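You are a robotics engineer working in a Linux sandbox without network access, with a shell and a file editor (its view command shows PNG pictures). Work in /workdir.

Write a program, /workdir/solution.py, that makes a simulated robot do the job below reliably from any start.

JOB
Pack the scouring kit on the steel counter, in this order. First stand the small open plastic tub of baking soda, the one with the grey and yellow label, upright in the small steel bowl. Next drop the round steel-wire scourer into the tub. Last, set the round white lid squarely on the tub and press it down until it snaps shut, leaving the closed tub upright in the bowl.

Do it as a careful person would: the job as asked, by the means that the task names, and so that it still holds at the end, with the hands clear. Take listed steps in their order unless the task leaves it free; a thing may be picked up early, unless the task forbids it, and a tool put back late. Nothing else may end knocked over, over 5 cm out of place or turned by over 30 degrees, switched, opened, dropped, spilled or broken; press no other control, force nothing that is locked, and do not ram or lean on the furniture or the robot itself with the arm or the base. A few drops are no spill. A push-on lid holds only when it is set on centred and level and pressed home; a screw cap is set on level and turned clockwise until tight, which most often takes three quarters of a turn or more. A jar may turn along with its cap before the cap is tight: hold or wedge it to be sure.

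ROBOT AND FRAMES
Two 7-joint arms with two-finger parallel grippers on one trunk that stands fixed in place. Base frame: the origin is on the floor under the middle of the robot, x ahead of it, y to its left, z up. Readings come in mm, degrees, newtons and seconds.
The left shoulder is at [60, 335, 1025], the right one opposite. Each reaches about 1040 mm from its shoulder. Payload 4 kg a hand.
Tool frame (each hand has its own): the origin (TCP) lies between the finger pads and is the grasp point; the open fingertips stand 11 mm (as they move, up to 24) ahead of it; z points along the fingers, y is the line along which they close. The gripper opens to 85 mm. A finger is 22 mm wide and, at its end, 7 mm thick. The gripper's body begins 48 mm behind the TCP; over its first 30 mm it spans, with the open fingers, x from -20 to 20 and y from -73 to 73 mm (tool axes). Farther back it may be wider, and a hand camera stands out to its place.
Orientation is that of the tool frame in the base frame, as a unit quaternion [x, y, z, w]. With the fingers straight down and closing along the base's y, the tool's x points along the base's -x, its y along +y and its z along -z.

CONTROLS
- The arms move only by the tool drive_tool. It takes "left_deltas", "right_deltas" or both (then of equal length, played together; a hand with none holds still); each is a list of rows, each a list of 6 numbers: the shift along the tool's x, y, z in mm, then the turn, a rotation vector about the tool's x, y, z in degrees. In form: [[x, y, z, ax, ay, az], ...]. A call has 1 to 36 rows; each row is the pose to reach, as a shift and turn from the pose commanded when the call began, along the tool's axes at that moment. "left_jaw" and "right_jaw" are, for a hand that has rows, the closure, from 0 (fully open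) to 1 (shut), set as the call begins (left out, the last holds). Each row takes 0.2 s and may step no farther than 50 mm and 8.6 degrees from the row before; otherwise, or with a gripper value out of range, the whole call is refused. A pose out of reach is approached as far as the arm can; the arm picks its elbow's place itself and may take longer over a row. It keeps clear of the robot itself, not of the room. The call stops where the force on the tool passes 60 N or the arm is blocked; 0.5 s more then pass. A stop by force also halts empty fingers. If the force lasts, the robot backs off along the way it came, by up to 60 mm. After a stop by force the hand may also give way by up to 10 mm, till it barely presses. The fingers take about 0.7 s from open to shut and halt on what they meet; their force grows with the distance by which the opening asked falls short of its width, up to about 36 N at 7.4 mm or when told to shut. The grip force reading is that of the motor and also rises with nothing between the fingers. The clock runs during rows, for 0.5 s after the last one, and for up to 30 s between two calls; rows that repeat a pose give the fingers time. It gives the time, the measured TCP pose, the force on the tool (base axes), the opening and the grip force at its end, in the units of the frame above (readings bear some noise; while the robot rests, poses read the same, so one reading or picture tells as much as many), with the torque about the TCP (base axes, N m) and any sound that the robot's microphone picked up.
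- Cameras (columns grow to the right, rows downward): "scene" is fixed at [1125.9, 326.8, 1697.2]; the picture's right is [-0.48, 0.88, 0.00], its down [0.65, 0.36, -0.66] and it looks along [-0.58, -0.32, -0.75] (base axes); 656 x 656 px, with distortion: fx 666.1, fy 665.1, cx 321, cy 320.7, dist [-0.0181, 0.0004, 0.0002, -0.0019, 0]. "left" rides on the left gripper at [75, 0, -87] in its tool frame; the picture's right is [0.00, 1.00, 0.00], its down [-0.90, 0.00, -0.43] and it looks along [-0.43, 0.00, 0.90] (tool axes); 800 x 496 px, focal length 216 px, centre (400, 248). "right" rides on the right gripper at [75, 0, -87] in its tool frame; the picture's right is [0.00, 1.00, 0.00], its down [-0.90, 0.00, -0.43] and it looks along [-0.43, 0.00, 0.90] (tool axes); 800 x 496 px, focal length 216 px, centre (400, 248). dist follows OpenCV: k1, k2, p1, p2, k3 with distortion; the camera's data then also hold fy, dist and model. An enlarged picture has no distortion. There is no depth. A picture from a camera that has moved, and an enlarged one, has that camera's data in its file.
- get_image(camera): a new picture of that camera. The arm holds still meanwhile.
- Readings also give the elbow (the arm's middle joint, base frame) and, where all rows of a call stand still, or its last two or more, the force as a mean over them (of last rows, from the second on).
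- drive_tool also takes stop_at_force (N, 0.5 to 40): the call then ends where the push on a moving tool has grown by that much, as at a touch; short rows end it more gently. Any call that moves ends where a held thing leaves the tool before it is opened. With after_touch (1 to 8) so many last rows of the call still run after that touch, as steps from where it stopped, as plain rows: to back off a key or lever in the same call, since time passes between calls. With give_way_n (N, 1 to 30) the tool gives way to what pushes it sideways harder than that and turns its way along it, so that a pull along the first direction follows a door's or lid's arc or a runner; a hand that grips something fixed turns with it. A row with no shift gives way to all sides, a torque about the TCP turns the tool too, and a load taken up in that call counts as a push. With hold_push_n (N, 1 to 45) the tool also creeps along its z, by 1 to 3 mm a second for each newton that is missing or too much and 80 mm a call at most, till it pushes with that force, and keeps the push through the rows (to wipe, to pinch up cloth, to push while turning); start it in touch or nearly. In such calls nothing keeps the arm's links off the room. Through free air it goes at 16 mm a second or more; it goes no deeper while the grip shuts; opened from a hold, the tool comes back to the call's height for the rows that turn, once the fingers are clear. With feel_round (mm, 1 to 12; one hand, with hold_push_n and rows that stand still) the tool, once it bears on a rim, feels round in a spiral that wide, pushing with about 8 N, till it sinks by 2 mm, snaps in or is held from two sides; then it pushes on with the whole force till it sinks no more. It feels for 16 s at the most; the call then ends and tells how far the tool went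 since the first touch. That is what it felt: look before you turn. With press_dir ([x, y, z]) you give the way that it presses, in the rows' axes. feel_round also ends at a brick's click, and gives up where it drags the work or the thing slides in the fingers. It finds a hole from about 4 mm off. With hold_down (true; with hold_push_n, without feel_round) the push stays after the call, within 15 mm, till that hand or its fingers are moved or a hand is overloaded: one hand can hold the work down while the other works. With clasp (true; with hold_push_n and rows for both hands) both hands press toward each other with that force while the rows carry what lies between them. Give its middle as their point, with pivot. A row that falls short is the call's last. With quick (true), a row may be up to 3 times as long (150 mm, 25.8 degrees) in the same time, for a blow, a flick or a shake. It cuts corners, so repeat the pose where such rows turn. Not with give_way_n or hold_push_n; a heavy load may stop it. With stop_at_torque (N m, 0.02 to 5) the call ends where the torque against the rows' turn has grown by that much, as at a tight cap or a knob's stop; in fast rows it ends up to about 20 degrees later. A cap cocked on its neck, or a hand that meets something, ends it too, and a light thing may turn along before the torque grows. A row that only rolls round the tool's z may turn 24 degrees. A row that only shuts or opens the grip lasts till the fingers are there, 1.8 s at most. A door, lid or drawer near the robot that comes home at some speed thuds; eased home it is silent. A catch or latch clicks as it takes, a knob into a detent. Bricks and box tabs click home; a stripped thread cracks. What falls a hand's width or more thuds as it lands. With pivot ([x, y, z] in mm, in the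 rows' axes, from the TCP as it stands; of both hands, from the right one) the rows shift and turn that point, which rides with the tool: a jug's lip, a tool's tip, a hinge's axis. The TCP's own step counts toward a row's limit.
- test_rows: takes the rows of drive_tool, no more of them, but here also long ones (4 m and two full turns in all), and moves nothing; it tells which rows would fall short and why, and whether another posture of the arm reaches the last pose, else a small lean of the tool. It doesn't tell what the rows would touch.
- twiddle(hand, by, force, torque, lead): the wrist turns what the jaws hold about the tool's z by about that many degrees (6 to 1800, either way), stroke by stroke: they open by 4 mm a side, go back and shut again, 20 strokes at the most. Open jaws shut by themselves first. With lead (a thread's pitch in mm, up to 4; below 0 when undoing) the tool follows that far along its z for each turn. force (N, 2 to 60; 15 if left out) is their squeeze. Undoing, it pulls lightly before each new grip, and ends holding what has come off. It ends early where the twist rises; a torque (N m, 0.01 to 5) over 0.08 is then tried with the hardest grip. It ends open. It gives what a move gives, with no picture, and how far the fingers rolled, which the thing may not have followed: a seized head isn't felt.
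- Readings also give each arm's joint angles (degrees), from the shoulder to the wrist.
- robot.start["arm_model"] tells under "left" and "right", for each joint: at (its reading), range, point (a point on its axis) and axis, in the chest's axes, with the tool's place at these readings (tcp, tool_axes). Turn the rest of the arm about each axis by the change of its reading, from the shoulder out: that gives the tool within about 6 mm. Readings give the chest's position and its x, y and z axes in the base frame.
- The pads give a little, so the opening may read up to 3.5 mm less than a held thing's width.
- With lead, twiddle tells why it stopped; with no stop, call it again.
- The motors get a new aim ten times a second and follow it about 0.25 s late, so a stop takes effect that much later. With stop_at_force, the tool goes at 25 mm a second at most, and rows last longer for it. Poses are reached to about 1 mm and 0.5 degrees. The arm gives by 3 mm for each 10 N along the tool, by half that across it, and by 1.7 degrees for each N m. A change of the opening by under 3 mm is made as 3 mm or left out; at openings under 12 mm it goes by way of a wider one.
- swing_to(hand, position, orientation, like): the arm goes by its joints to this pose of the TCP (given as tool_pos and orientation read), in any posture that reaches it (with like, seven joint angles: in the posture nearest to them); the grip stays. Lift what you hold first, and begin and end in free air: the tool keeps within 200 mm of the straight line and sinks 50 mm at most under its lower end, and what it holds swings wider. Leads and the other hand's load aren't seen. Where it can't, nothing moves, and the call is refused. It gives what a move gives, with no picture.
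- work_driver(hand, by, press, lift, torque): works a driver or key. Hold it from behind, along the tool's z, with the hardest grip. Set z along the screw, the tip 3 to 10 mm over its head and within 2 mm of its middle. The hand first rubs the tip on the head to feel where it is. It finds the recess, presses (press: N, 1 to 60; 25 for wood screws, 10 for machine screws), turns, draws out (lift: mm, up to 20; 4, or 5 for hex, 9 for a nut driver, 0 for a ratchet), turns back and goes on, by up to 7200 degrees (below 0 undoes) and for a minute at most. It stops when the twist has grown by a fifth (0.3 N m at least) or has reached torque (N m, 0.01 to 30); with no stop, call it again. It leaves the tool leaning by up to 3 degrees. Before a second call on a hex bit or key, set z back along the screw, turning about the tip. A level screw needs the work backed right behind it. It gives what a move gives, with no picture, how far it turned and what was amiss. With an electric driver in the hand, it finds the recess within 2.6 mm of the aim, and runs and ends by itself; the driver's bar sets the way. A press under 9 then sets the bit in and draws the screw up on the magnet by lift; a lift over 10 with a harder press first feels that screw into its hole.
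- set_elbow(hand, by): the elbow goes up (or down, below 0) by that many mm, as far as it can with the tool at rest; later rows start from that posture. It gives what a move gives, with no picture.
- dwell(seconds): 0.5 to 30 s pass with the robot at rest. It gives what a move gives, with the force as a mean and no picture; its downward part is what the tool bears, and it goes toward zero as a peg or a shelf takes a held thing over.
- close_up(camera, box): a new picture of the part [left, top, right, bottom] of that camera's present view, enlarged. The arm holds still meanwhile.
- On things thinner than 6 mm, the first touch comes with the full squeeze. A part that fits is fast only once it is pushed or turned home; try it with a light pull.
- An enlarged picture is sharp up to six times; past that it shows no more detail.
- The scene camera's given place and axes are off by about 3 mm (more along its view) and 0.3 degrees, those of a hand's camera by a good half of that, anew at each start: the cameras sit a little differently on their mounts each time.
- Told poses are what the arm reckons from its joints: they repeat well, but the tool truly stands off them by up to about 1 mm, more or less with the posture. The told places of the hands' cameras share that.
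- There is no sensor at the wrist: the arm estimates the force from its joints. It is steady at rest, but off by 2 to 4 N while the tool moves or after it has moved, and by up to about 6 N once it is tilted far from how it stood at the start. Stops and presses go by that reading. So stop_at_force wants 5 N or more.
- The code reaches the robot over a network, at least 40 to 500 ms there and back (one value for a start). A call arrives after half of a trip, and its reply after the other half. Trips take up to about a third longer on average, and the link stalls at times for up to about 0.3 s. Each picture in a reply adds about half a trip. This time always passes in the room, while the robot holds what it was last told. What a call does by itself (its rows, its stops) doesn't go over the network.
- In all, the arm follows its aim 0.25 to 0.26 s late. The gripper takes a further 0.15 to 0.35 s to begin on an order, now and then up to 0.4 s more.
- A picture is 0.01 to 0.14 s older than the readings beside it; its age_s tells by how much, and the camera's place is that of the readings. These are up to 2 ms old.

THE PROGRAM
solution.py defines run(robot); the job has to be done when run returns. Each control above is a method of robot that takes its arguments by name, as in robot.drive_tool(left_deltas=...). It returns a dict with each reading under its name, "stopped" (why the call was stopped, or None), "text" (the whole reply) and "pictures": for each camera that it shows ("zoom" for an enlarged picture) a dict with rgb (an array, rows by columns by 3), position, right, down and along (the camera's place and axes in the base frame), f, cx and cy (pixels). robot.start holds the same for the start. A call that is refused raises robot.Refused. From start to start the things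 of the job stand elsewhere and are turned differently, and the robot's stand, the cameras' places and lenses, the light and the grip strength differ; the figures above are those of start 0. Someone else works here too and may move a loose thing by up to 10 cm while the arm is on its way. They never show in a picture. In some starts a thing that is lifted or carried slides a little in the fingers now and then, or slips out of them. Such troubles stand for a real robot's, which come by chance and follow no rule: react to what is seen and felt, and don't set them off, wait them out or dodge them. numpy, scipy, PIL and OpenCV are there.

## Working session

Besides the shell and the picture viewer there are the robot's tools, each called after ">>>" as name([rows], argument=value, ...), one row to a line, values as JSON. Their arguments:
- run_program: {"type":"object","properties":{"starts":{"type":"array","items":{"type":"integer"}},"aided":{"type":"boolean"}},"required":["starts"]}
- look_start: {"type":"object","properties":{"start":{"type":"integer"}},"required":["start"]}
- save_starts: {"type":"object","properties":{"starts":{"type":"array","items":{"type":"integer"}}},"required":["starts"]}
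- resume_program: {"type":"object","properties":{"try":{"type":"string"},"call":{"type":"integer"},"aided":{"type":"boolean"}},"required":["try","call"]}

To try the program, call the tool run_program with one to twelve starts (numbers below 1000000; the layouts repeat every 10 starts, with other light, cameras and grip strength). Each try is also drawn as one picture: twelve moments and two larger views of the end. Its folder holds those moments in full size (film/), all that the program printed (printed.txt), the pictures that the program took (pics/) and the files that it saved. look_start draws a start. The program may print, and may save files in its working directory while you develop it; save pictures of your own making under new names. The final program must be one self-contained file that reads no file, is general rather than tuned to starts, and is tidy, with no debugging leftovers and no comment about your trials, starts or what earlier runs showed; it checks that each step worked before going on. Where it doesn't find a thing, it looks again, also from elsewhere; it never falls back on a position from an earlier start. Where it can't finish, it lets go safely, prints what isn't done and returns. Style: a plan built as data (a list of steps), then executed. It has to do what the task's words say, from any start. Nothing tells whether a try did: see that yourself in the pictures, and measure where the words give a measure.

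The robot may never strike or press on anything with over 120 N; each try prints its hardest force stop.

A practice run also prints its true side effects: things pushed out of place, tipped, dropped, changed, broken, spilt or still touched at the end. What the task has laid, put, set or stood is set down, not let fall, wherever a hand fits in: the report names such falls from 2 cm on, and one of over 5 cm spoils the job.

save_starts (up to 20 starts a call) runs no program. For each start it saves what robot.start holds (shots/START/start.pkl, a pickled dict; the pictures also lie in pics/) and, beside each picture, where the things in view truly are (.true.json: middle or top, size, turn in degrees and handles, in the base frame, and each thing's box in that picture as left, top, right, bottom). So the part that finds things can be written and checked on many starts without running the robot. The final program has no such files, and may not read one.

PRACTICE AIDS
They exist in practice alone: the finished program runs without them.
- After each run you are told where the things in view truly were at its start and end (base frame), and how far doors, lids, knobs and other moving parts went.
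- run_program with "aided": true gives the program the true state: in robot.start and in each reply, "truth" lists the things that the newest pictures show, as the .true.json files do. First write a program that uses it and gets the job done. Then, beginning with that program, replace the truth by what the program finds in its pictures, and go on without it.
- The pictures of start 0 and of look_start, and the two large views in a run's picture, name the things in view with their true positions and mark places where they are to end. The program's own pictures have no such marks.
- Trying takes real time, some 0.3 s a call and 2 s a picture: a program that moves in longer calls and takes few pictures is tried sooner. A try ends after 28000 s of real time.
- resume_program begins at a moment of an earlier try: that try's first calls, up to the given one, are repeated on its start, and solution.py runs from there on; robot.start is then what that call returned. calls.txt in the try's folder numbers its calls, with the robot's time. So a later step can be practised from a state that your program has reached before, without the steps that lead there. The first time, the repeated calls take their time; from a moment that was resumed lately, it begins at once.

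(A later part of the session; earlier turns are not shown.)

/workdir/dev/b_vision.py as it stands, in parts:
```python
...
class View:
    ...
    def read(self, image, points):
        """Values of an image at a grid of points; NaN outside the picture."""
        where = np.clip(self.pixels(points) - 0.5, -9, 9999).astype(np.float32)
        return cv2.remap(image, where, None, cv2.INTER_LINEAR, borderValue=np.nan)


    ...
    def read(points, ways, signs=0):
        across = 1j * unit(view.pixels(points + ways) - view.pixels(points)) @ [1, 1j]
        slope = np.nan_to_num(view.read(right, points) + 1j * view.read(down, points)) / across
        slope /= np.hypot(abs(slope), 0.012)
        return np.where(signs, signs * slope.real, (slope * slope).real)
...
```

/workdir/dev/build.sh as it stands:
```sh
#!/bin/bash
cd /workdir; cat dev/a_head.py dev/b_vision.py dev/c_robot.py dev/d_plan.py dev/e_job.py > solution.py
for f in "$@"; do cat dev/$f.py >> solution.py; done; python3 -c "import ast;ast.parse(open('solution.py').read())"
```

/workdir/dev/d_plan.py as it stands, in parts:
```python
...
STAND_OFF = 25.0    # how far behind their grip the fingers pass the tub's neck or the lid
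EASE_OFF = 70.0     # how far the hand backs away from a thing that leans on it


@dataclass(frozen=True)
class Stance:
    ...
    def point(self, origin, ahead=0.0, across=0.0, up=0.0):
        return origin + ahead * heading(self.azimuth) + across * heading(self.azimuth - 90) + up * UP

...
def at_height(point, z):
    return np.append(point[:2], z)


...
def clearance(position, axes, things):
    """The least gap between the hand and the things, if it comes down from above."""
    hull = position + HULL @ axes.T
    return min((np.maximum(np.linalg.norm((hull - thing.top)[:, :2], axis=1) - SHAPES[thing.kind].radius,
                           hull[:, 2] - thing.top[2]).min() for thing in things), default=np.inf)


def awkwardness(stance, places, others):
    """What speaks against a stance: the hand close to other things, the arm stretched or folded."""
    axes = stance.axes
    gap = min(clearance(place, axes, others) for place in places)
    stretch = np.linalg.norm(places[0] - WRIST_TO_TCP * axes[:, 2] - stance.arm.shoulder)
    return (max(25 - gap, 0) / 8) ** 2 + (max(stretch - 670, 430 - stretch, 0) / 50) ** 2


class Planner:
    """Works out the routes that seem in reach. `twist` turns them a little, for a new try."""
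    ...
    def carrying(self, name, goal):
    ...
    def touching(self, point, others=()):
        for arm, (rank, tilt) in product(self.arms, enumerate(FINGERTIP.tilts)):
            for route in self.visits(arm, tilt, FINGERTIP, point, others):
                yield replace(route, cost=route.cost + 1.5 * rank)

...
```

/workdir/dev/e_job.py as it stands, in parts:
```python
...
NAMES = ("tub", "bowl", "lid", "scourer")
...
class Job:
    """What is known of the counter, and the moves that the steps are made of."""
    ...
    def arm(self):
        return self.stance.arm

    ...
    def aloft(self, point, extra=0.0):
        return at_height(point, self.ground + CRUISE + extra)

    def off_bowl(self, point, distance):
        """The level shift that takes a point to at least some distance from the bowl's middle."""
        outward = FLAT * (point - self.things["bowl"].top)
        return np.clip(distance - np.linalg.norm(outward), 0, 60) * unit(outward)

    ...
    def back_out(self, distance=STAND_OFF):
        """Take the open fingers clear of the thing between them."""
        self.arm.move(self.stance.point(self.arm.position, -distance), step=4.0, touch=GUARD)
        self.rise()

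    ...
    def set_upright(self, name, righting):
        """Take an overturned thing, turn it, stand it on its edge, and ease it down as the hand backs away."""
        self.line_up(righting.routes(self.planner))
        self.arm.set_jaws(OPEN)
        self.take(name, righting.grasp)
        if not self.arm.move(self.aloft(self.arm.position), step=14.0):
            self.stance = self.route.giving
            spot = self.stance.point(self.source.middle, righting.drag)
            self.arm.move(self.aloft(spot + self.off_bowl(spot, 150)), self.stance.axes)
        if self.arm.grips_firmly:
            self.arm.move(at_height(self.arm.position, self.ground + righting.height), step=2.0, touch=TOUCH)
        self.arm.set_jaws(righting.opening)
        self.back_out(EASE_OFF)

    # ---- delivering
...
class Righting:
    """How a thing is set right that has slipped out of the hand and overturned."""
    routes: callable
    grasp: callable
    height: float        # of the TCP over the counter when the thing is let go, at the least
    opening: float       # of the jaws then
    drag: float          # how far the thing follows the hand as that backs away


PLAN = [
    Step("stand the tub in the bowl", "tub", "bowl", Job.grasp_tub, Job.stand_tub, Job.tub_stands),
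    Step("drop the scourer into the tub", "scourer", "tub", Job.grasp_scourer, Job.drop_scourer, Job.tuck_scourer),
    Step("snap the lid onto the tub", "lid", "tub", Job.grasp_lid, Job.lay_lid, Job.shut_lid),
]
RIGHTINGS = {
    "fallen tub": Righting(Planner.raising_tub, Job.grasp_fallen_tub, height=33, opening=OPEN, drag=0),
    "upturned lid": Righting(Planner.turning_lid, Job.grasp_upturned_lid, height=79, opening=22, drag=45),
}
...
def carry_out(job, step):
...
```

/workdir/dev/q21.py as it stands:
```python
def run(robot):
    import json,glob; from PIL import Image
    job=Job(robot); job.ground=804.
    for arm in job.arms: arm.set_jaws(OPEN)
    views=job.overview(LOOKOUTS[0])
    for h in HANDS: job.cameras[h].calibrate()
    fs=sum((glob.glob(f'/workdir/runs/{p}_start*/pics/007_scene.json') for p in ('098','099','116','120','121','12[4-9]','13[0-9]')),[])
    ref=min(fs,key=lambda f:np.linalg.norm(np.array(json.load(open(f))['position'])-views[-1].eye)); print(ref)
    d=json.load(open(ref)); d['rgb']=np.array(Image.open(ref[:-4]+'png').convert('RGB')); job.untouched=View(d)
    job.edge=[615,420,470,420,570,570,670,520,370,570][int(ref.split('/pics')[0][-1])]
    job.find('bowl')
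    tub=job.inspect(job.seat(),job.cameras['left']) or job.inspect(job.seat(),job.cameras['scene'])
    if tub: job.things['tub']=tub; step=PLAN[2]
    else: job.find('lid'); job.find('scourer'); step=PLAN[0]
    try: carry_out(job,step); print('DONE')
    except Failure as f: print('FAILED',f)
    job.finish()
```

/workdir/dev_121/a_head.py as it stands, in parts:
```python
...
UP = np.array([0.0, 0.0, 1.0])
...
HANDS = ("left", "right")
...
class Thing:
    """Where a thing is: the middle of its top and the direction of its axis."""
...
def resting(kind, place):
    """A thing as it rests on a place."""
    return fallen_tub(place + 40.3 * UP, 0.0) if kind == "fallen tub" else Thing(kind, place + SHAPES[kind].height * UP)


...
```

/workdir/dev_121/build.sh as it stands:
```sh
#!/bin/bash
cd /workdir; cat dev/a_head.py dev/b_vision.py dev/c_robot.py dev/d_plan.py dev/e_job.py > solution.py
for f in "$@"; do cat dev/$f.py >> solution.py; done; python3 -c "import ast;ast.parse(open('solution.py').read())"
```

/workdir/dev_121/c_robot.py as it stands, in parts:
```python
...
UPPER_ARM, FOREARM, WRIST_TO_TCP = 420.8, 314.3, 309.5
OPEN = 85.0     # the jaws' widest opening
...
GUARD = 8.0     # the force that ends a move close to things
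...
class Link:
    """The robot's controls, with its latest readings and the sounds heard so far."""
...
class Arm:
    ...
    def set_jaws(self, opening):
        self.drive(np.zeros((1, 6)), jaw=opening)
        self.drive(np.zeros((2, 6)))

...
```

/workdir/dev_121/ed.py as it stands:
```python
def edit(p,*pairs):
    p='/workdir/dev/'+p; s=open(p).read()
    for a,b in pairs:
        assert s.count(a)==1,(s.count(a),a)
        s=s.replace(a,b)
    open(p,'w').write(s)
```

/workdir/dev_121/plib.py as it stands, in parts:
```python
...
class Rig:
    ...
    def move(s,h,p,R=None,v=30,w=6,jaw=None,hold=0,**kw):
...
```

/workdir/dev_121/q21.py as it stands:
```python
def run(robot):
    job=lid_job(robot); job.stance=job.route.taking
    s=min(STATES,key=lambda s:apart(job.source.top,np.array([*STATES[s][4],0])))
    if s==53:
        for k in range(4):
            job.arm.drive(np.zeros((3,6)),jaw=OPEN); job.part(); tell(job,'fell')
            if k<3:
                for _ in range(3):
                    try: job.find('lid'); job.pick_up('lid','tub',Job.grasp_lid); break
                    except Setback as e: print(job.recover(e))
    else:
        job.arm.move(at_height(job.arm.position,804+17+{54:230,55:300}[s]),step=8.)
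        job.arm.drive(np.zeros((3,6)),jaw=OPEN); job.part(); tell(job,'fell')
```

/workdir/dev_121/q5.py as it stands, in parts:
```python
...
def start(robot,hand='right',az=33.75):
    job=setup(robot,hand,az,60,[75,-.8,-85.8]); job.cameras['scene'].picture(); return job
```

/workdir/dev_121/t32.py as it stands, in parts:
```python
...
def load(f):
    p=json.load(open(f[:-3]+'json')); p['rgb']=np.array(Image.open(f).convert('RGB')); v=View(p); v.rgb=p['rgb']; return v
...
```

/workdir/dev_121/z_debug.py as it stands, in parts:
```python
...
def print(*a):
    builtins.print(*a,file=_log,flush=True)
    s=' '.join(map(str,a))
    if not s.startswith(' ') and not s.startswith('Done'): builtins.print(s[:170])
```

```bash
cd /workdir/runs; for r in 127_start161 127_start163 127_start167; do echo == $r; cat $r/printed.txt | head -40; ls $r; done; sed -n 1,5p 127_start161/calls.txt
```

```text
== 127_start161
TRIAL D DOWN [91. 22.] h 128 stop j7 -90 elbow 1242
TRIAL A UP [-39. -18.] h 80 j7 62 elbow 1103
setback the lid is not where it was None [847. 528. 967.]
setback the lid was not gripped None [855. 512. 969.]
setback the lid is not where it was None [870. 521. 968.]
TRIAL B UP [-15. -50.] h 62 j7 -119 elbow 1258
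TRIAL C UP [ -8. -22.] h 79 j7 -140 elbow 1141
setback the lid is not where it was None [713. 482. 967.]
setback the lid is not where it was None [720. 486. 967.]
setback the lid is not where it was None [713. 483. 967.]
setback the lid is not where it was None [721. 487. 967.]
setback the lid is not where it was None [713. 483. 966.]
setback the lid is not where it was None [719. 486. 967.]
setback the lid is not where it was None [713. 483. 967.]
setback the lid is not where it was None [720. 486. 967.]
setback the lid is not where it was None [712. 482. 967.]
setback the lid is not where it was None [720. 487. 966.]
setback the lid is not where it was None [713. 483. 966.]
setback the lid is not where it was None [720. 486. 967.]
setback the lid is not where it was None [713. 483. 966.]
setback the lid is not where it was None [721. 486. 967.]
calls.txt
film
film.png
pics
printed.txt
solution.py
== 127_start163
TRIAL B UP [-11. -49.] h 61 j7 -103 elbow 1187
TRIAL C DOWN [16. 41.] h 79 slip j7 0 elbow 1245
TRIAL D UP [-12. -43.] h 69 j7 82 elbow 1158
setback the right hand was stopped on its way w 6 (right hand): the held thing left the tool; the commanded pose is now the measured one [635. 323. 894.]
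setback the right hand was stopped on its way w 7 (right hand): the held thing left the tool; the commanded pose is now the measured one [651. 331. 920.]
setback the right hand was stopped on its way w 6 (right hand): the held thing left the tool; the commanded pose is now the measured one [648. 334. 898.]
setback the right hand was stopped on its way w 6 (right hand): the held thing left the tool; the commanded pose is now the measured one [655. 334. 896.]
setback the right hand was stopped on its way w 7 (right hand): the held thing left the tool; the commanded pose is now the measured one [666. 349. 907.]
setback the right hand was stopped on its way  11 (right hand): the held thing left the tool; the commanded pose is now the measured one [678. 351. 968.]
TRIAL A DOWN [-124. -287.] h 80 j7 47 elbow 1052
TRIAL B UP [-16. -52.] h 61 j7 71 elbow 1128
setback the right hand was stopped on its way  11 (right hand): the held thing left the tool; the commanded pose is now the measured one [650. 315. 968.]
TRIAL C DOWN [ 49. -76.] h 79 slip j7 -65 elbow 1119
TRIAL D UP [-43. -26.] h 77 short stop short j7 92 elbow 1030
setback the lid is not where it was None [605. 459. 970.]
setback the lid is not where it was None [610. 466. 969.]
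setback the lid is not where it was None [606. 459. 970.]
setback the lid is not where it was None [609. 468. 971.]
setback the lid is not where it was None [606. 461. 969.]
calls.txt
film
film.png
pics
printed.txt
solution.py
== 127_start167
TRIAL B UP [-32. -47.] h 61 j7 -106 elbow 1218
TRIAL C UP [ -9. -21.] h 79 j7 116 elbow 1255
setback the lid is not where it was None [730. 534. 969.]
setback the lid is not where it was None [723. 530. 967.]
setback the lid is not where it was None [731. 533. 967.]
setback the lid is not where it was None [722. 528. 965.]
setback the lid is not where it was None [731. 534. 968.]
setback the lid is not where it was None [723. 528. 966.]
setback the lid is not where it was None [730. 536. 966.]
setback the lid is not where it was None [724. 528. 966.]
setback the lid is not where it was None [732. 535. 966.]
setback the lid is not where it was None [723. 528. 967.]
setback the lid is not where it was None [731. 536. 967.]
setback the lid is not where it was None [723. 530. 967.]
setback the lid is not where it was None [731. 535. 966.]
setback the lid is not where it was None [723. 527. 966.]
setback the lid is not where it was None [730. 536. 965.]
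setback the lid is not where it was None [723. 528. 965.]
setback the lid is not where it was None [731. 533. 969.]
setback the lid is not where it was None [722. 527. 966.]
setback the lid is not where it was None [730. 532. 969.]
setback the lid is not where it was None [723. 528. 966.]
calls.txt
film
film.png
pics
printed.txt
solution.py
1 9.2 s swing_to
2 18.1 s swing_to
3 18.2 s get_image
4 18.3 s get_image
5 18.4 s get_image
```

```bash
cd /workdir/runs; tail -60 127_start161/calls.txt; tail -45 127_start167/calls.txt; ls 127_start161/pics | tail -20
```

```text
540 1039.2 s test_rows
541 1040.0 s drive_tool
542 1040.9 s drive_tool
543 1041.9 s drive_tool
544 1042.0 s close_up
545 1043.0 s drive_tool
546 1048.2 s drive_tool
547 1051.6 s drive_tool
548 1052.3 s drive_tool
549 1053.3 s drive_tool
550 1054.7 s drive_tool
551 1060.6 s swing_to
552 1063.5 s swing_to
553 1063.5 s get_image
554 1063.6 s get_image
555 1063.8 s get_image
556 1064.0 s close_up
557 1067.1 s swing_to
558 1069.9 s swing_to
559 1074.2 s swing_to
560 1074.2 s test_rows
561 1075.0 s drive_tool
562 1076.0 s drive_tool
563 1076.9 s drive_tool
564 1077.0 s close_up
565 1078.1 s drive_tool
566 1083.6 s drive_tool
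567 1087.3 s drive_tool
568 1088.1 s drive_tool
569 1089.1 s drive_tool
570 1089.8 s drive_tool
571 1091.2 s drive_tool
572 1096.9 s swing_to
573 1099.8 s swing_to
574 1099.8 s get_image
575 1100.0 s get_image
576 1100.1 s get_image
577 1100.4 s close_up
578 1103.4 s swing_to
579 1106.2 s swing_to
580 1110.8 s swing_to
581 1110.8 s test_rows
582 1111.6 s drive_tool
583 1112.6 s drive_tool
584 1113.5 s drive_tool
585 1113.6 s close_up
586 1114.7 s drive_tool
587 1119.9 s drive_tool
588 1123.2 s drive_tool
589 1124.0 s drive_tool
590 1125.0 s drive_tool
591 1126.3 s drive_tool
592 1132.2 s swing_to
593 1135.1 s swing_to
594 1135.2 s get_image
595 1135.3 s get_image
596 1135.4 s get_image
597 1135.7 s close_up
598 1138.6 s swing_to
599 1141.5 s swing_to
505 1022.4 s get_image
506 1022.9 s close_up
507 1026.1 s swing_to
508 1029.1 s swing_to
509 1034.0 s swing_to
510 1034.2 s test_rows
511 1035.1 s drive_tool
512 1036.2 s drive_tool
513 1037.3 s drive_tool
514 1037.5 s close_up
515 1038.8 s drive_tool
516 1043.7 s drive_tool
517 1046.4 s drive_tool
518 1047.3 s drive_tool
519 1048.5 s drive_tool
520 1050.0 s drive_tool
521 1056.2 s swing_to
522 1059.2 s swing_to
523 1059.4 s get_image
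524 1059.8 s get_image
525 1060.1 s get_image
526 1060.5 s close_up
527 1063.8 s swing_to
528 1066.8 s swing_to
529 1071.4 s swing_to
530 1071.6 s test_rows
531 1072.5 s drive_tool
532 1073.6 s drive_tool
533 1074.9 s drive_tool
534 1075.1 s close_up
535 1076.4 s drive_tool
536 1081.8 s drive_tool
537 1085.3 s drive_tool
538 1086.3 s drive_tool
539 1087.4 s drive_tool
540 1088.3 s drive_tool
541 1089.8 s drive_tool
542 1095.8 s swing_to
543 1098.8 s swing_to
544 1099.0 s get_image
545 1099.3 s get_image
546 1099.6 s get_image
547 1100.1 s close_up
548 1103.2 s swing_to
549 1106.3 s swing_to
605_zoom.json
605_zoom.png
615_left.json
615_left.png
616_right.json
616_right.png
617_scene.json
617_scene.png
618_zoom.json
618_zoom.png
626_zoom.json
626_zoom.png
635_left.json
635_left.png
636_right.json
636_right.png
637_scene.json
637_scene.png
638_zoom.json
638_zoom.png
```

View /workdir/runs/127_start167/film.png

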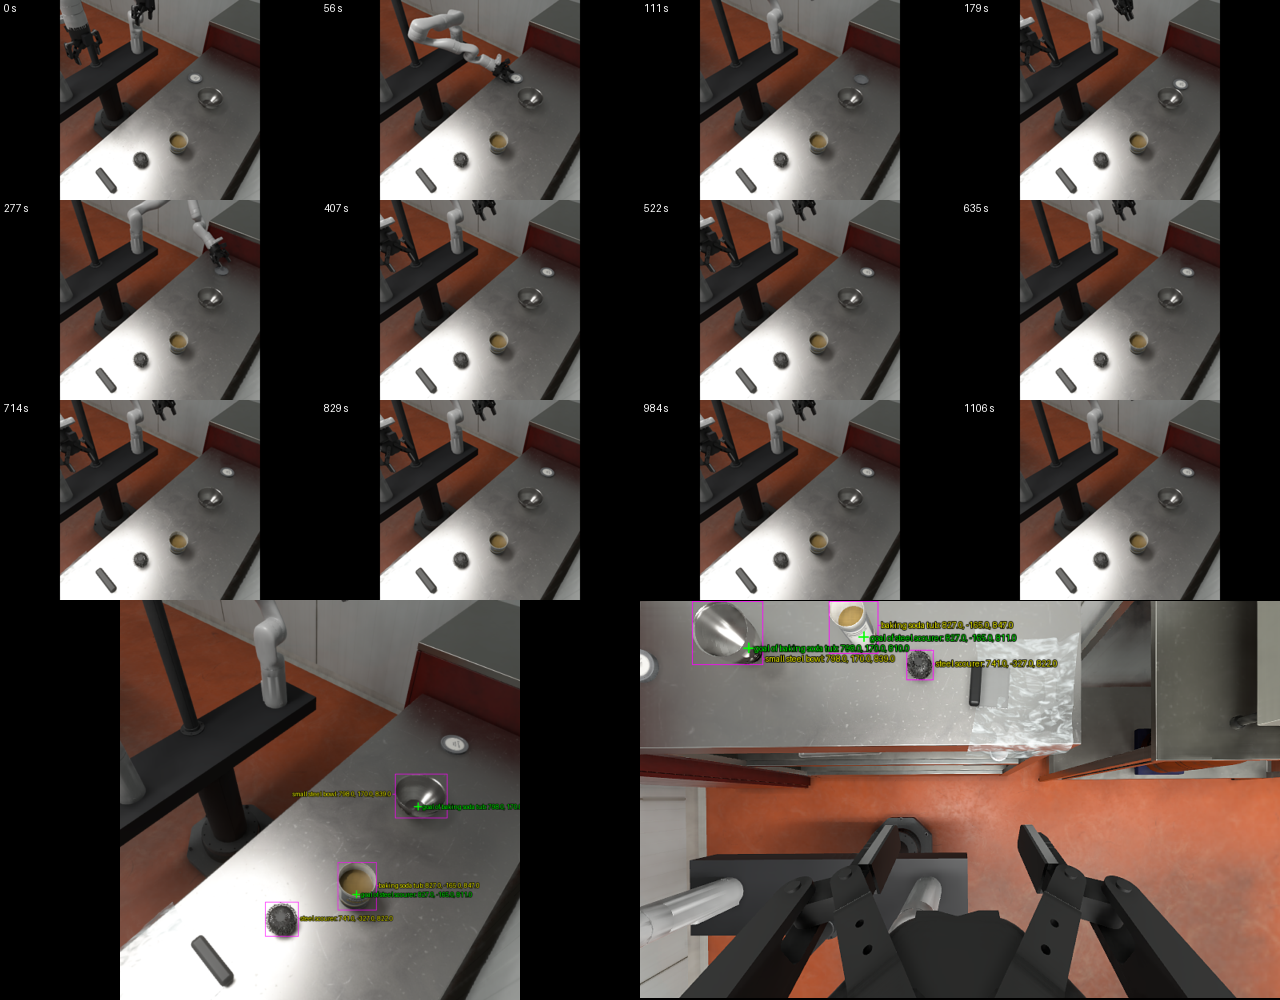

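```bash
cd /workdir; cat > dev/q26.py <<'EOF'

def run(robot):
    print(robot.start['text'])
    for c in ('scene','left','right'): robot.get_image(camera=c)
EOF
dev/build.sh q26; grep -n "" runs/127_start167/calls.txt | sed -n 195,260p
```

```text
195:195 443.8 s swing_to
196:196 444.0 s get_image
197:197 444.4 s get_image
198:198 444.7 s get_image
199:199 445.2 s close_up
200:200 448.4 s swing_to
201:201 451.4 s swing_to
202:202 456.0 s swing_to
203:203 456.2 s test_rows
204:204 457.1 s drive_tool
205:205 458.2 s drive_tool
206:206 459.4 s drive_tool
207:207 459.6 s close_up
208:208 460.8 s drive_tool
209:209 466.2 s drive_tool
210:210 469.7 s drive_tool
211:211 470.6 s drive_tool
212:212 471.8 s drive_tool
213:213 472.7 s drive_tool
214:214 474.2 s drive_tool
215:215 480.2 s swing_to
216:216 483.2 s swing_to
217:217 483.4 s get_image
218:218 483.7 s get_image
219:219 484.2 s get_image
220:220 484.7 s close_up
221:221 487.9 s swing_to
222:222 490.9 s swing_to
223:223 495.7 s swing_to
224:224 496.0 s test_rows
225:225 496.9 s drive_tool
226:226 498.0 s drive_tool
227:227 499.1 s drive_tool
228:228 499.3 s close_up
229:229 500.6 s drive_tool
230:230 505.3 s drive_tool
231:231 508.0 s drive_tool
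232:232 508.9 s drive_tool
233:233 510.0 s drive_tool
234:234 511.7 s drive_tool
235:235 517.9 s swing_to
236:236 520.9 s swing_to
237:237 521.1 s get_image
238:238 521.4 s get_image
239:239 521.8 s get_image
240:240 522.3 s close_up
241:241 525.5 s swing_to
242:242 528.5 s swing_to
243:243 533.1 s swing_to
244:244 533.3 s test_rows
245:245 534.2 s drive_tool
246:246 535.3 s drive_tool
247:247 537.2 s drive_tool
248:248 537.4 s close_up
249:249 538.8 s drive_tool
250:250 544.2 s drive_tool
251:251 548.4 s drive_tool
252:252 549.4 s drive_tool
253:253 550.5 s drive_tool
254:254 552.0 s drive_tool
255:255 557.9 s swing_to
256:256 561.0 s swing_to
257:257 561.2 s get_image
258:258 561.5 s get_image
259:259 561.8 s get_image
260:260 562.2 s close_up
```

>>> resume_program(try="127_start167", call=209)

```text
start 167: the program ran to its end; ended at 467 s after 3 calls; force stops 0; side effects: none; picture: runs/128_start167/film.png
truly, at the start (base frame, mm): baking soda tub middle [827.0, -165.0, 847.0], turned 49.0 degrees; small steel bowl middle [798.0, 170.0, 839.0], turned -80.0 degrees; steel scourer middle [741.0, -327.0, 822.0], turned -34.0 degrees
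truly, at the end (base frame, mm): baking soda tub middle [827.0, -165.0, 847.0], turned 49.0 degrees; small steel bowl middle [798.0, 170.0, 839.0], turned -80.0 degrees; steel scourer middle [741.0, -327.0, 822.0], turned -34.0 degrees; lid middle [757.0, 493.0, 809.0], turned -57.0 degrees
t: 466.2
left_tool_pos: [730.4, 533.2, 886.5]
left_orientation: [0.796, -0.341, 0.469, 0.173]
left_contact_force: [-1.3, 0.5, 0.0]
left_wrist_torque: [-0.14, 0.1, 0.08]
left_grip_width: 85.1
left_grip_force: 0.0
left_joint angles: [-61.7, 73.4, -56.7, 66.1, -8.9, 45.6, 94.2]
left_elbow: [243.0, 688.0, 1149.9]
right_tool_pos: [329.8, -440.6, 1199.9]
right_orientation: [0.976, -0.003, 0.219, 0.001]
right_contact_force: [-2.5, -0.6, 0.7]
right_wrist_torque: [0.01, -0.34, -0.05]
right_grip_width: 85.1
right_grip_force: 0.1
right_joint angles: [-9.2, -20.3, 16.2, 98.7, -5.0, 77.9, 25.4]
right_elbow: [-83.1, -312.0, 1420.1]
left joints allow a turn about the tool's z of: [120.0, -300.0]
the left forearm leant on something, up to 70 N
chest position: [-0.2, -0.3, 1024.9]
chest axes: [[1.0, 0.0, 0.0003], [0.0, 1.0, 0.0003], [-0.0003, -0.0003, 1.0]]
hardest press of base, trunk or arm so far: 69 N
stops so far: 4
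stopped in row 20 (left hand): the arm was blocked (forearm on something outside); the commanded pose is now the measured one
```

```bash
cd /workdir; cat dev/t32.py dev/vlib.py; ls shots | head -70; cat shots/0/pics/000_scene.true.json | head -60
```

```text
import sys,glob,json,re,numpy as np
from PIL import Image
sys.path.insert(0,'/workdir/dev'); from mont import mont
ns={}; exec(open('/workdir/dev/a_head.py').read()+open('/workdir/dev/b_vision.py').read(),ns); globals().update(ns)
def load(f):
    p=json.load(open(f[:-3]+'json')); p['rgb']=np.array(Image.open(f).convert('RGB')); v=View(p); v.rgb=p['rgb']; return v
ims=[]
for s in range(160,170):
    P=f'/workdir/runs/121_start{s}/pics/'
    views=[load(P+n) for n in ('005_left.png','006_right.png','007_scene.png')]
    xs,ys=np.arange(1300,250,-2.5),np.arange(800,-800,-2.5)
    g=level_grid(xs,ys,804.)
    ts=[np.stack([v.read(v.rgb[...,k].astype(np.float32),g) for k in range(3)],-1) for v in views]
    im=np.nan_to_num(np.nanmean(ts,axis=0)).astype(np.uint8).copy()
    for x in range(400,1300,100): 
        i=int((1300-x)/2.5); im[i,:12]=(255,255,0); cv2.putText(im,str(x),(14,i+4),0,.4,(255,255,0))
    for y in range(-600,601,200):
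        j=int((800-y)/2.5); im[-10:,j]=(255,255,0); cv2.putText(im,str(y),(j-10,im.shape[0]-12),0,.4,(255,255,0))
    cv2.putText(im,str(s),(300,15),0,.5,(0,255,0))
    ims.append(im)
mont(ims,out='/workdir/v.png',cols=3,w=560)
import json,glob,sys,numpy as np
from PIL import Image, ImageDraw
sys.path.insert(0,'/workdir/dev'); from mont import mont
exec(open('/workdir/dev/a_head.py').read()+open('/workdir/dev/b_vision.py').read())
np.set_printoptions(precision=1,suppress=True,linewidth=170)
def load(f):
    d=json.load(open(f[:-4]+'.json')); d['rgb']=np.array(Image.open(f).convert('RGB')); v=View(d); v.rgb=d['rgb']; return v
def draw(v,pts,col=(255,0,0),im=None):
    im=im or Image.fromarray(v.rgb); d=ImageDraw.Draw(im)
    for x,y in v.pixels(pts.reshape(-1,3)): d.ellipse([x-1.2,y-1.2,x+1.2,y+1.2],fill=col)
    return im
0
1
10
11
12
13
14
15
16
17
18
19
2
3
4
5
6
7
8
9
{"time_s": 0.0, "things": [{"name": "baking soda tub", "centre": [787.0, -154.0, 847.0], "size": [86.0, 86.0, 85.0], "yaw": -60.0, "tilt": 0, "foot_top_z": [804.0, 890.0], "box": [111, 393, 177, 470]}, {"name": "small steel bowl", "centre": [851.0, 103.0, 839.0], "size": [143.0, 141.0, 69.0], "yaw": -41.0, "tilt": 0, "foot_top_z": [804.0, 873.0], "box": [215, 494, 328, 603]}, {"name": "steel scourer", "centre": [667.0, -2.0, 822.0], "size": [74.0, 74.0, 35.0], "yaw": 145.0, "tilt": 0, "foot_top_z": [804.0, 839.0], "box": [253, 402, 303, 448]}, {"name": "lid", "centre": [675.0, 300.0, 809.0], "size": [94.0, 94.0, 10.0], "yaw": -90.0, "tilt": 0, "foot_top_z": [804.0, 814.0], "box": [427, 491, 495, 556]}]}
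```

```bash
cd /workdir; python3 dev/t32.py; cat > dev/t35.py <<'EOF'
import json,pickle,sys,numpy as np
src=''.join(open(f'/workdir/dev/{f}.py').read() for f in ('a_head','b_vision','c_robot','d_plan','e_job'))
exec(src)
np.set_printoptions(precision=0,suppress=True,linewidth=170)
class R: pass
NM={'baking soda tub':'tub','small steel bowl':'bowl','steel scourer':'scourer','lid':'lid'}
for s in range(10):
    r=R(); r.start=pickle.load(open(f'/workdir/shots/{s}/start.pkl','rb')); link=Link(r); arms=[Arm(link,h) for h in HANDS]
    th={}
    for c in ('scene','left','right'):
        for t in json.load(open(f'/workdir/shots/{s}/pics/000_{c}.true.json'))['things']:
            if t['name'] in NM: k=NM[t['name']]; th[k]=resting(k,np.array([*t['centre'][:2],804.]))
    if len(th)<4: print(s,'missing',set(NAMES)-set(th))
    def show(n,routes):
        b=min(routes,key=lambda r:r.cost); w=np.array([p-WRIST_TO_TCP*a[:,2] for p,a in b.poses])
        print(' ',s,n,th[n].top[:2] if n in th else '',b.taking.arm.hand,'az',b.taking.azimuth,b.giving.azimuth,'tilt',b.taking.tilt,'cost',round(b.cost,1),'max|wy|',round(abs(w[:,1]).max()))
    for n,g in (('tub','bowl'),('scourer','tub'),('lid','tub')):
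        if n not in th: continue
        P=Planner(arms,th,804.,0); show(n,P.carrying(n,g))
        if n=='tub': th['tub']=Thing('tub',th['bowl'].top+22.5*UP)
        else: th.pop(n)
    show('press',Planner(arms,th,804.,0).touching(th['tub'].top+6*UP))
EOF
python3 dev/t35.py
```

```text
  0 tub [ 787. -154.] right az 11.25 33.75 tilt 50 cost 0.6 max|wy| 215
  0 scourer [667.  -2.] left az -33.75 -11.25 tilt 42 cost 0.6 max|wy| 158
  0 lid [675. 300.] right az 33.75 33.75 tilt 60 cost 1.0 max|wy| 142
  0 press  left az -11.25 -11.25 tilt 31 cost 1.8 max|wy| 149
  1 tub [802. -23.] right az 33.75 33.75 tilt 50 cost 1.0 max|wy| 196
  1 scourer [ 649. -311.] right az 33.75 33.75 tilt 42 cost 1.5 max|wy| 468
  1 lid [600. 334.] right az 11.25 33.75 tilt 60 cost 4.3 max|wy| 278
  1 press  left az -11.25 -11.25 tilt 25 cost 0.4 max|wy| 198
  2 tub [797.  -9.] left az -11.25 -11.25 tilt 50 cost 0.6 max|wy| 232
  2 scourer [ 540. -329.] left az -56.25 -11.25 tilt 42 cost 1.2 max|wy| 226
  2 lid [539. 300.] right az 56.25 33.75 tilt 60 cost 1.1 max|wy| 63
  2 press  left az -11.25 -11.25 tilt 25 cost 0.1 max|wy| 211
  3 tub [ 654. -219.] left az -33.75 -11.25 tilt 50 cost 0.9 max|wy| 151
  3 scourer [670. -90.] right az 33.75 33.75 tilt 42 cost 0.7 max|wy| 247
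  3 lid [513. 200.] right az 33.75 33.75 tilt 60 cost 1.1 max|wy| 101
  3 press  left az -11.25 -11.25 tilt 25 cost 0.3 max|wy| 130
  4 tub [693.  85.] left az -11.25 -11.25 tilt 50 cost 0.4 max|wy| 356
  4 scourer [ 824. -186.] left az -33.75 -11.25 tilt 50 cost 1.1 max|wy| 356
  4 lid [685. 250.] left az -33.75 -11.25 tilt 60 cost 1.4 max|wy| 441
  4 press  left az -11.25 -11.25 tilt 25 cost 0.4 max|wy| 335
  5 tub [620.   0.] left az -33.75 -33.75 tilt 50 cost 0.8 max|wy| 173
  5 scourer [ 762. -475.] right az -11.25 11.25 tilt 42 cost 0.6 max|wy| 435
  5 lid [668. 200.] right az 33.75 33.75 tilt 60 cost 0.9 max|wy| 227
  5 press  right az 33.75 33.75 tilt 25 cost 0.3 max|wy| 150
6 missing {'lid'}
  6 tub [968. -35.] right az 11.25 33.75 tilt 54 cost 1.6 max|wy| 98
  6 scourer [814. -54.] left az -11.25 -11.25 tilt 42 cost 0.7 max|wy| 187
  6 press  left az -11.25 -11.25 tilt 25 cost 0.2 max|wy| 172
7 missing {'lid'}
  7 tub [ 827. -165.] left az -33.75 -11.25 tilt 50 cost 0.6 max|wy| 231
  7 scourer [ 741. -327.] right az 11.25 33.75 tilt 42 cost 0.8 max|wy| 382
  7 press  left az -11.25 -11.25 tilt 25 cost 0.1 max|wy| 210
  8 tub [ 712. -172.] left az -33.75 -11.25 tilt 50 cost 0.6 max|wy| 324
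  8 scourer [ 421. -304.] left az -56.25 -11.25 tilt 42 cost 1.2 max|wy| 318
  8 lid [518. 250.] right az 56.25 33.75 tilt 60 cost 1.2 max|wy| 105
  8 press  left az -11.25 -11.25 tilt 25 cost 0.1 max|wy| 303
9 missing {'lid'}
  9 tub [731. -91.] left az -33.75 -11.25 tilt 50 cost 0.6 max|wy| 222
  9 scourer [ 853. -106.] left az -33.75 -11.25 tilt 42 cost 1.0 max|wy| 216
  9 press  left az -11.25 -11.25 tilt 42 cost 4.7 max|wy| 216/workdir/dev/t32.py:14: RuntimeWarning: Mean of empty slice
  im=np.nan_to_num(np.nanmean(ts,axis=0)).astype(np.uint8).copy()
```

View /workdir/v.png

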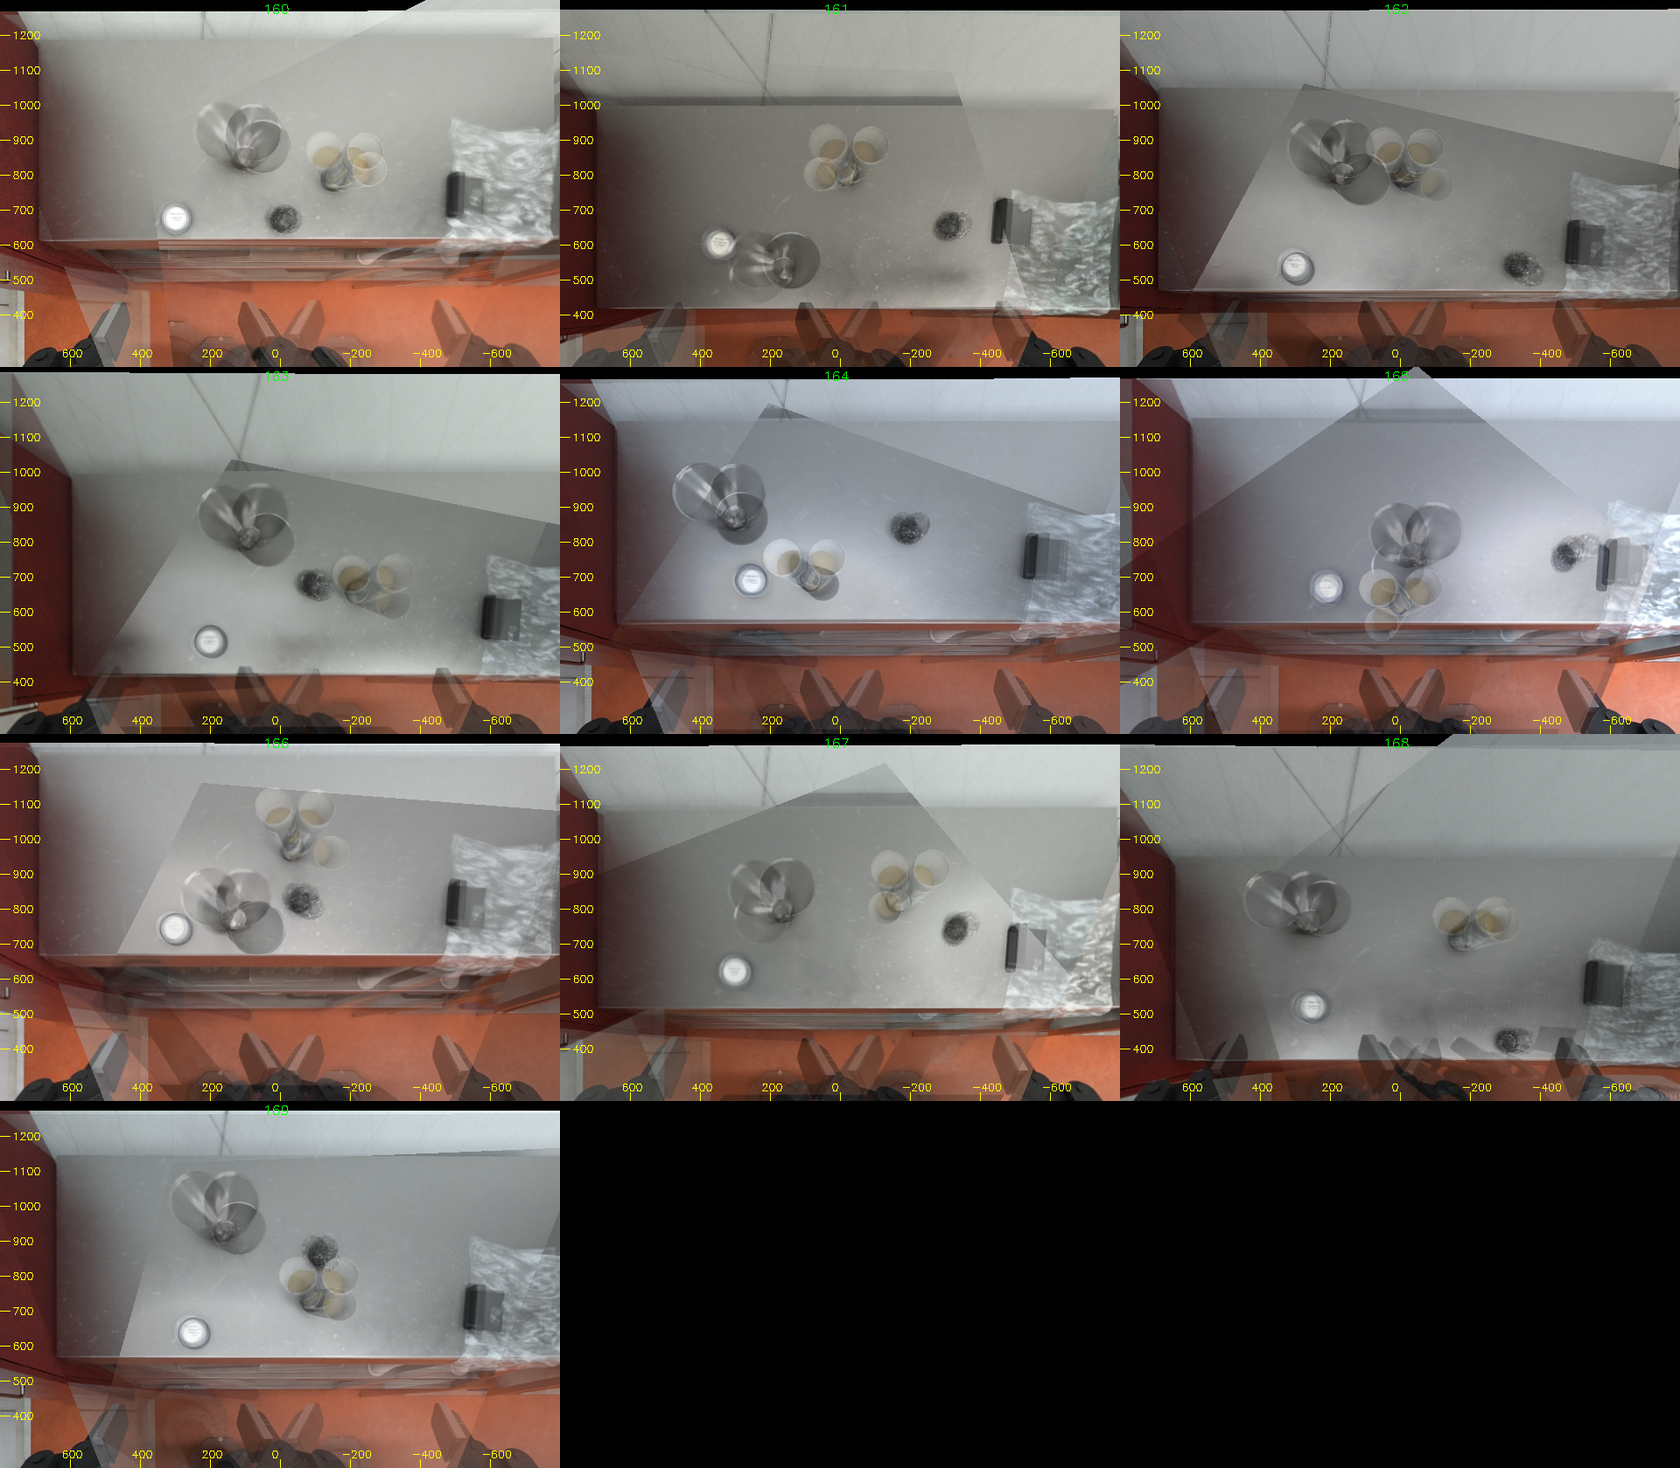

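```bash
cd /workdir/dev; cat ed.py; python3 - <<'EOF'
from ed import edit
edit('d_plan.py',
('''EASE_OFF = 70.0     # how far the hand backs away from a thing that leans on it
''','''EASE_OFF = 70.0     # how far the hand backs away from a thing that leans on it
SIDE_ROOM = 500.0   # how far to either side the wrist may go and be clear of what stands beside the counter
'''),
('''    """What speaks against a stance: the hand close to other things, the arm stretched or folded."""
    axes = stance.axes
    gap = min(clearance(place, axes, others) for place in places)
    stretch = np.linalg.norm(places[0] - WRIST_TO_TCP * axes[:, 2] - stance.arm.shoulder)
    return (max(25 - gap, 0) / 8) ** 2 + (max(stretch - 670, 430 - stretch, 0) / 50) ** 2
''','''    """What speaks against a stance: the hand close to other things, the arm stretched, folded or far to the side."""
    axes = stance.axes
    gap = min(clearance(place, axes, others) for place in places)
    wrist = places[0] - WRIST_TO_TCP * axes[:, 2]
    stretch = np.linalg.norm(wrist - stance.arm.shoulder)
    excesses = ((25 - gap) / 8, (stretch - 670) / 50, (430 - stretch) / 50, (abs(wrist[1]) - SIDE_ROOM) / 20)
    return sum(max(excess, 0) ** 2 for excess in excesses)
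'''))
edit('e_job.py',
('''        """Take an overturned thing, turn it, stand it on its edge, and ease it down as the hand backs away."""
''','''        """Take an overturned thing, turn it, stand it on its edge, and let it down."""
'''),
('''            spot = self.stance.point(self.source.middle, righting.drag)
            self.arm.move(self.aloft(spot + self.off_bowl(spot, 150)), self.stance.axes)
''','''            self.arm.move(self.aloft(self.source.middle + self.off_bowl(self.source.middle, 150)), self.stance.axes)
'''),
('''        self.arm.set_jaws(righting.opening)
        self.back_out(EASE_OFF)
''','''        righting.let_down(self)

    def let_tub_down(self):
        self.arm.set_jaws(OPEN)
        self.back_out(EASE_OFF)

    def let_lid_down(self):
        """Loosen the pinch and sink back with the lid as it tips, so that it can't roll off on its edge."""
        self.arm.set_jaws(22)
        place = self.stance.point(self.arm.position, -35, 35 * np.sign(self.stance.roll))
        self.stance = replace(self.stance, tilt=45)
        self.arm.move(at_height(place, self.ground + 45), self.stance.axes, step=3.0, touch=GUARD)
        self.back_out(50)
'''),
('''    height: float        # of the TCP over the counter when the thing is let go, at the least
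    opening: float       # of the jaws then
    drag: float          # how far the thing follows the hand as that backs away
''','''    let_down: callable
    height: float        # of the TCP over the counter when the thing is let go, at the least
'''),
('''Job.grasp_fallen_tub, height=33, opening=OPEN, drag=0),''','''Job.grasp_fallen_tub, Job.let_tub_down, height=33),'''),
('''Job.grasp_upturned_lid, height=79, opening=22, drag=45),''','''Job.grasp_upturned_lid, Job.let_lid_down, height=79),'''))
EOF
cd /workdir; python3 dev/t35.py | head -12; dev/build.sh z_light q21; awk 'length>120' dev/[a-e]_*.py
```

```text
def edit(p,*pairs):
    p='/workdir/dev/'+p; s=open(p).read()
    for a,b in pairs:
        assert s.count(a)==1,(s.count(a),a)
        s=s.replace(a,b)
    open(p,'w').write(s)
  0 tub [ 787. -154.] right az 11.25 33.75 tilt 50 cost 0.6 max|wy| 215
  0 scourer [667.  -2.] left az -33.75 -11.25 tilt 42 cost 0.6 max|wy| 158
  0 lid [675. 300.] right az 33.75 33.75 tilt 60 cost 1.0 max|wy| 142
  0 press  left az -11.25 -11.25 tilt 31 cost 1.8 max|wy| 149
  1 tub [802. -23.] right az 33.75 33.75 tilt 50 cost 1.0 max|wy| 196
  1 scourer [ 649. -311.] right az 33.75 33.75 tilt 42 cost 1.5 max|wy| 468
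  1 lid [600. 334.] right az 11.25 33.75 tilt 60 cost 4.3 max|wy| 278
  1 press  left az -11.25 -11.25 tilt 25 cost 0.4 max|wy| 198
  2 tub [797.  -9.] left az -11.25 -11.25 tilt 50 cost 0.6 max|wy| 232
  2 scourer [ 540. -329.] left az -56.25 -11.25 tilt 42 cost 1.2 max|wy| 226
  2 lid [539. 300.] right az 56.25 33.75 tilt 60 cost 1.1 max|wy| 63
  2 press  left az -11.25 -11.25 tilt 25 cost 0.1 max|wy| 211
```

```bash
cd /workdir; python3 - <<'EOF'
import sys; sys.path.insert(0,'dev')
from ed import edit
edit('q21.py',("    try: carry_out(job,step); print('DONE')\n","    try:\n        for s in (PLAN if step is PLAN[0] and ALL else [step]): carry_out(job,s); print('DONE',s.words)\n"),
("def run(robot):","ALL=True\ndef run(robot):"))
EOF
dev/build.sh z_light q21; sed -n 1,8p runs/127_start167/calls.txt; ls runs/127_start167/pics | head
```

```text
1 9.1 s swing_to
2 18.1 s swing_to
3 18.3 s get_image
4 18.6 s get_image
5 18.9 s get_image
6 19.3 s close_up
7 19.7 s close_up
8 24.6 s close_up
000_left.json
000_left.png
000_right.json
000_right.png
000_scene.json
000_scene.png
005_left.json
005_left.png
006_right.json
006_right.png
```

>>> resume_program(try="127_start167", call=199)

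```text
start 167: the program ran to its end; ended at 745 s after 194 calls; force stops 0; side effects: none; picture: runs/129_start167/film.png
truly, at the start (base frame, mm): baking soda tub middle [827.0, -165.0, 847.0], turned 49.0 degrees; small steel bowl middle [798.0, 170.0, 839.0], turned -80.0 degrees; steel scourer middle [741.0, -327.0, 822.0], turned -34.0 degrees
truly, at the end (base frame, mm): baking soda tub middle [793.0, 171.0, 853.0], turned 73.0 degrees; small steel bowl middle [793.0, 171.0, 839.0], turned -80.0 degrees; steel scourer middle [793.0, 171.0, 870.0]
/workdir/runs/121_start167/pics/007_scene.json
   [13] found bowl [794. 171. 839.] 0.88
   [19] found lid [759. 494. 806.] 1.0
   [23] found scourer [ 740. -328.  822.] 0.91
   [27] found tub [ 825. -165.  846.] 1.12
   [47] slide tub [ 827. -164.] + [-8.  5.] -> [ 819. -159.] edge 520 az -33.75 F [-0.8, -0.2, -2.1] 
   load tub lean 0.8 sag -0.0 w 82.8
DONE stand the tub in the bowl
DONE drop the scourer into the tub
Trying again to snap the lid onto the tub: the lid was not gripped.
   [136] found lid [778. 498. 806.] 1.0
   load lid lean 0.2 sag 0.7 w 84.7
DONE snap the lid onto the tub
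```

>>> resume_program(try="121_start168", call=189)

```text
start 168: the program ran to its end; ended at 529 s after 140 calls; force stops 0; side effects: none; picture: runs/130_start168/film.png
truly, at the start (base frame, mm): baking soda tub middle [712.0, -172.0, 847.0], turned 130.0 degrees; small steel bowl middle [762.0, 263.0, 839.0], turned -17.0 degrees; steel scourer middle [421.0, -304.0, 822.0], turned 135.0 degrees; lid middle [518.0, 250.0, 809.0], turned -90.0 degrees
truly, at the end (base frame, mm): baking soda tub middle [758.0, 263.0, 853.0], turned -176.0 degrees; small steel bowl middle [758.0, 263.0, 839.0], turned -17.0 degrees; steel scourer middle [759.0, 263.0, 869.0]
/workdir/runs/121_start168/pics/007_scene.json
   [13] found bowl [755. 266. 839.] 0.92
   [33] found upturned lid [719. 409. 809.] 1.0
Setting the upturned lid right.
   [37] lined up left [-11.  62.   0.] [-11.  76. 128.] 0.9 [-58.  32. -46. 120.  38. -20.  -3.]
   [66] found lid [713. 433. 806.] 1.0
   [84] [694.2, 435.7, 929.5] LEFT TOOL [  -0.   40.   33.  115. -124.   54.  139.]
Trying again to snap the lid onto the tub: the lid slipped out of the fingers.
   [93] found lid [697. 438. 806.] 1.0
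   load lid lean 0.2 sag 0.5 w 84.7
DONE snap the lid onto the tub
```

>>> resume_program(try="121_start168", call=235)

```text
start 168: the program ran to its end; ended at 636 s after 180 calls; force stops 0; side effects: none; picture: runs/131_start168/film.png
truly, at the start (base frame, mm): baking soda tub middle [712.0, -172.0, 847.0], turned 130.0 degrees; small steel bowl middle [762.0, 263.0, 839.0], turned -17.0 degrees; steel scourer middle [421.0, -304.0, 822.0], turned 135.0 degrees; lid middle [518.0, 250.0, 809.0], turned -90.0 degrees
truly, at the end (base frame, mm): baking soda tub middle [759.0, 263.0, 853.0], turned -176.0 degrees; small steel bowl middle [759.0, 263.0, 839.0], turned -17.0 degrees; steel scourer middle [759.0, 263.0, 869.0]
/workdir/runs/121_start168/pics/007_scene.json
   [13] found bowl [755. 266. 839.] 0.88
   [42] found upturned lid [833. 516. 809.] 1.0
Setting the upturned lid right.
   [46] lined up left [11. 62.  0.] [  11.   76. -128.] 0.1 [-19.  33.  -6. 103.   5. -17.  -0.]
   [61] [827.5, 468.6, 934.9] LEFT TOOL [-10.  46.   0.  94.  -4. -22.   3.]
   [101] found upturned lid [833. 510. 809.] 1.0
Setting the upturned lid right.
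   [105] lined up left [11. 62.  0.] [ 11.  76. 128.] 0.1 [-18.  33.  -4. 103.   5. -18.  -1.]
   [134] found lid [821. 533. 806.] 1.0
   load lid lean 0.2 sag 0.6 w 85.1
DONE snap the lid onto the tub
```

>>> resume_program(try="099_start115", call=173)

```text
start 115: the program ran to its end; ended at 547 s after 141 calls; force stops 0; side effects: tub/cap was dropped, not set down; picture: runs/132_start115/film.png
truly, at the start (base frame, mm): baking soda tub middle [620.0, 0.0, 847.0], turned -171.0 degrees; small steel bowl middle [763.0, -36.0, 839.0], turned -91.0 degrees; steel scourer middle [762.0, -475.0, 822.0], turned 82.0 degrees; lid middle [668.0, 200.0, 809.0], turned -90.0 degrees
truly, at the end (base frame, mm): baking soda tub middle [759.0, -38.0, 853.0], turned -171.0 degrees; small steel bowl middle [759.0, -38.0, 839.0], turned -91.0 degrees; steel scourer middle [758.0, -38.0, 865.0]
/workdir/runs/099_start115/pics/007_scene.json
   [13] found bowl [756. -40. 842.] 0.83
   [33] found upturned lid [816. 128. 809.] 1.0
Setting the upturned lid right.
   [37] lined up left [-11.  62.   0.] [-11.  76. 128.] 0.2 [ 24.  32.   8. 105.  -9. -18.   2.]
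   [66] found lid [818. 150. 807.] 1.0
   [84] [797.1, 153.8, 942.3] LEFT TOOL [ -4.  47. -30.  96. -37. -27.  50.]
Trying again to snap the lid onto the tub: the lid slipped out of the fingers.
   [93] found lid [864. 137. 807.] 1.0
   load lid lean 0.1 sag 0.1 w 84.8
DONE snap the lid onto the tub
```

>>> resume_program(try="099_start118", call=194)

```text
start 118: the program ran to its end; ended at 603 s after 120 calls; force stops 0; side effects: none; picture: runs/133_start118/film.png
truly, at the start (base frame, mm): baking soda tub middle [712.0, -172.0, 847.0], turned 130.0 degrees; small steel bowl middle [762.0, 263.0, 839.0], turned -17.0 degrees; steel scourer middle [421.0, -304.0, 822.0], turned 135.0 degrees; lid middle [518.0, 250.0, 809.0], turned -90.0 degrees
truly, at the end (base frame, mm): baking soda tub middle [753.0, 281.0, 853.0], turned 157.0 degrees; small steel bowl middle [753.0, 281.0, 839.0], turned -1.0 degrees; steel scourer middle [753.0, 281.0, 870.0]
/workdir/runs/099_start118/pics/007_scene.json
   [13] found bowl [748. 279. 842.] 0.92
   [33] found upturned lid [601. 356. 809.] 1.0
Setting the upturned lid right.
   [37] lined up right [56. 62.  0.] [ 56.  76. 128.] 0.6 [ 42.  42. -12.  86.   8.  -8.   1.]
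   [66] found lid [583. 370. 807.] 1.0
   load lid lean 0.3 sag -0.6 w 85.2
DONE snap the lid onto the tub
```

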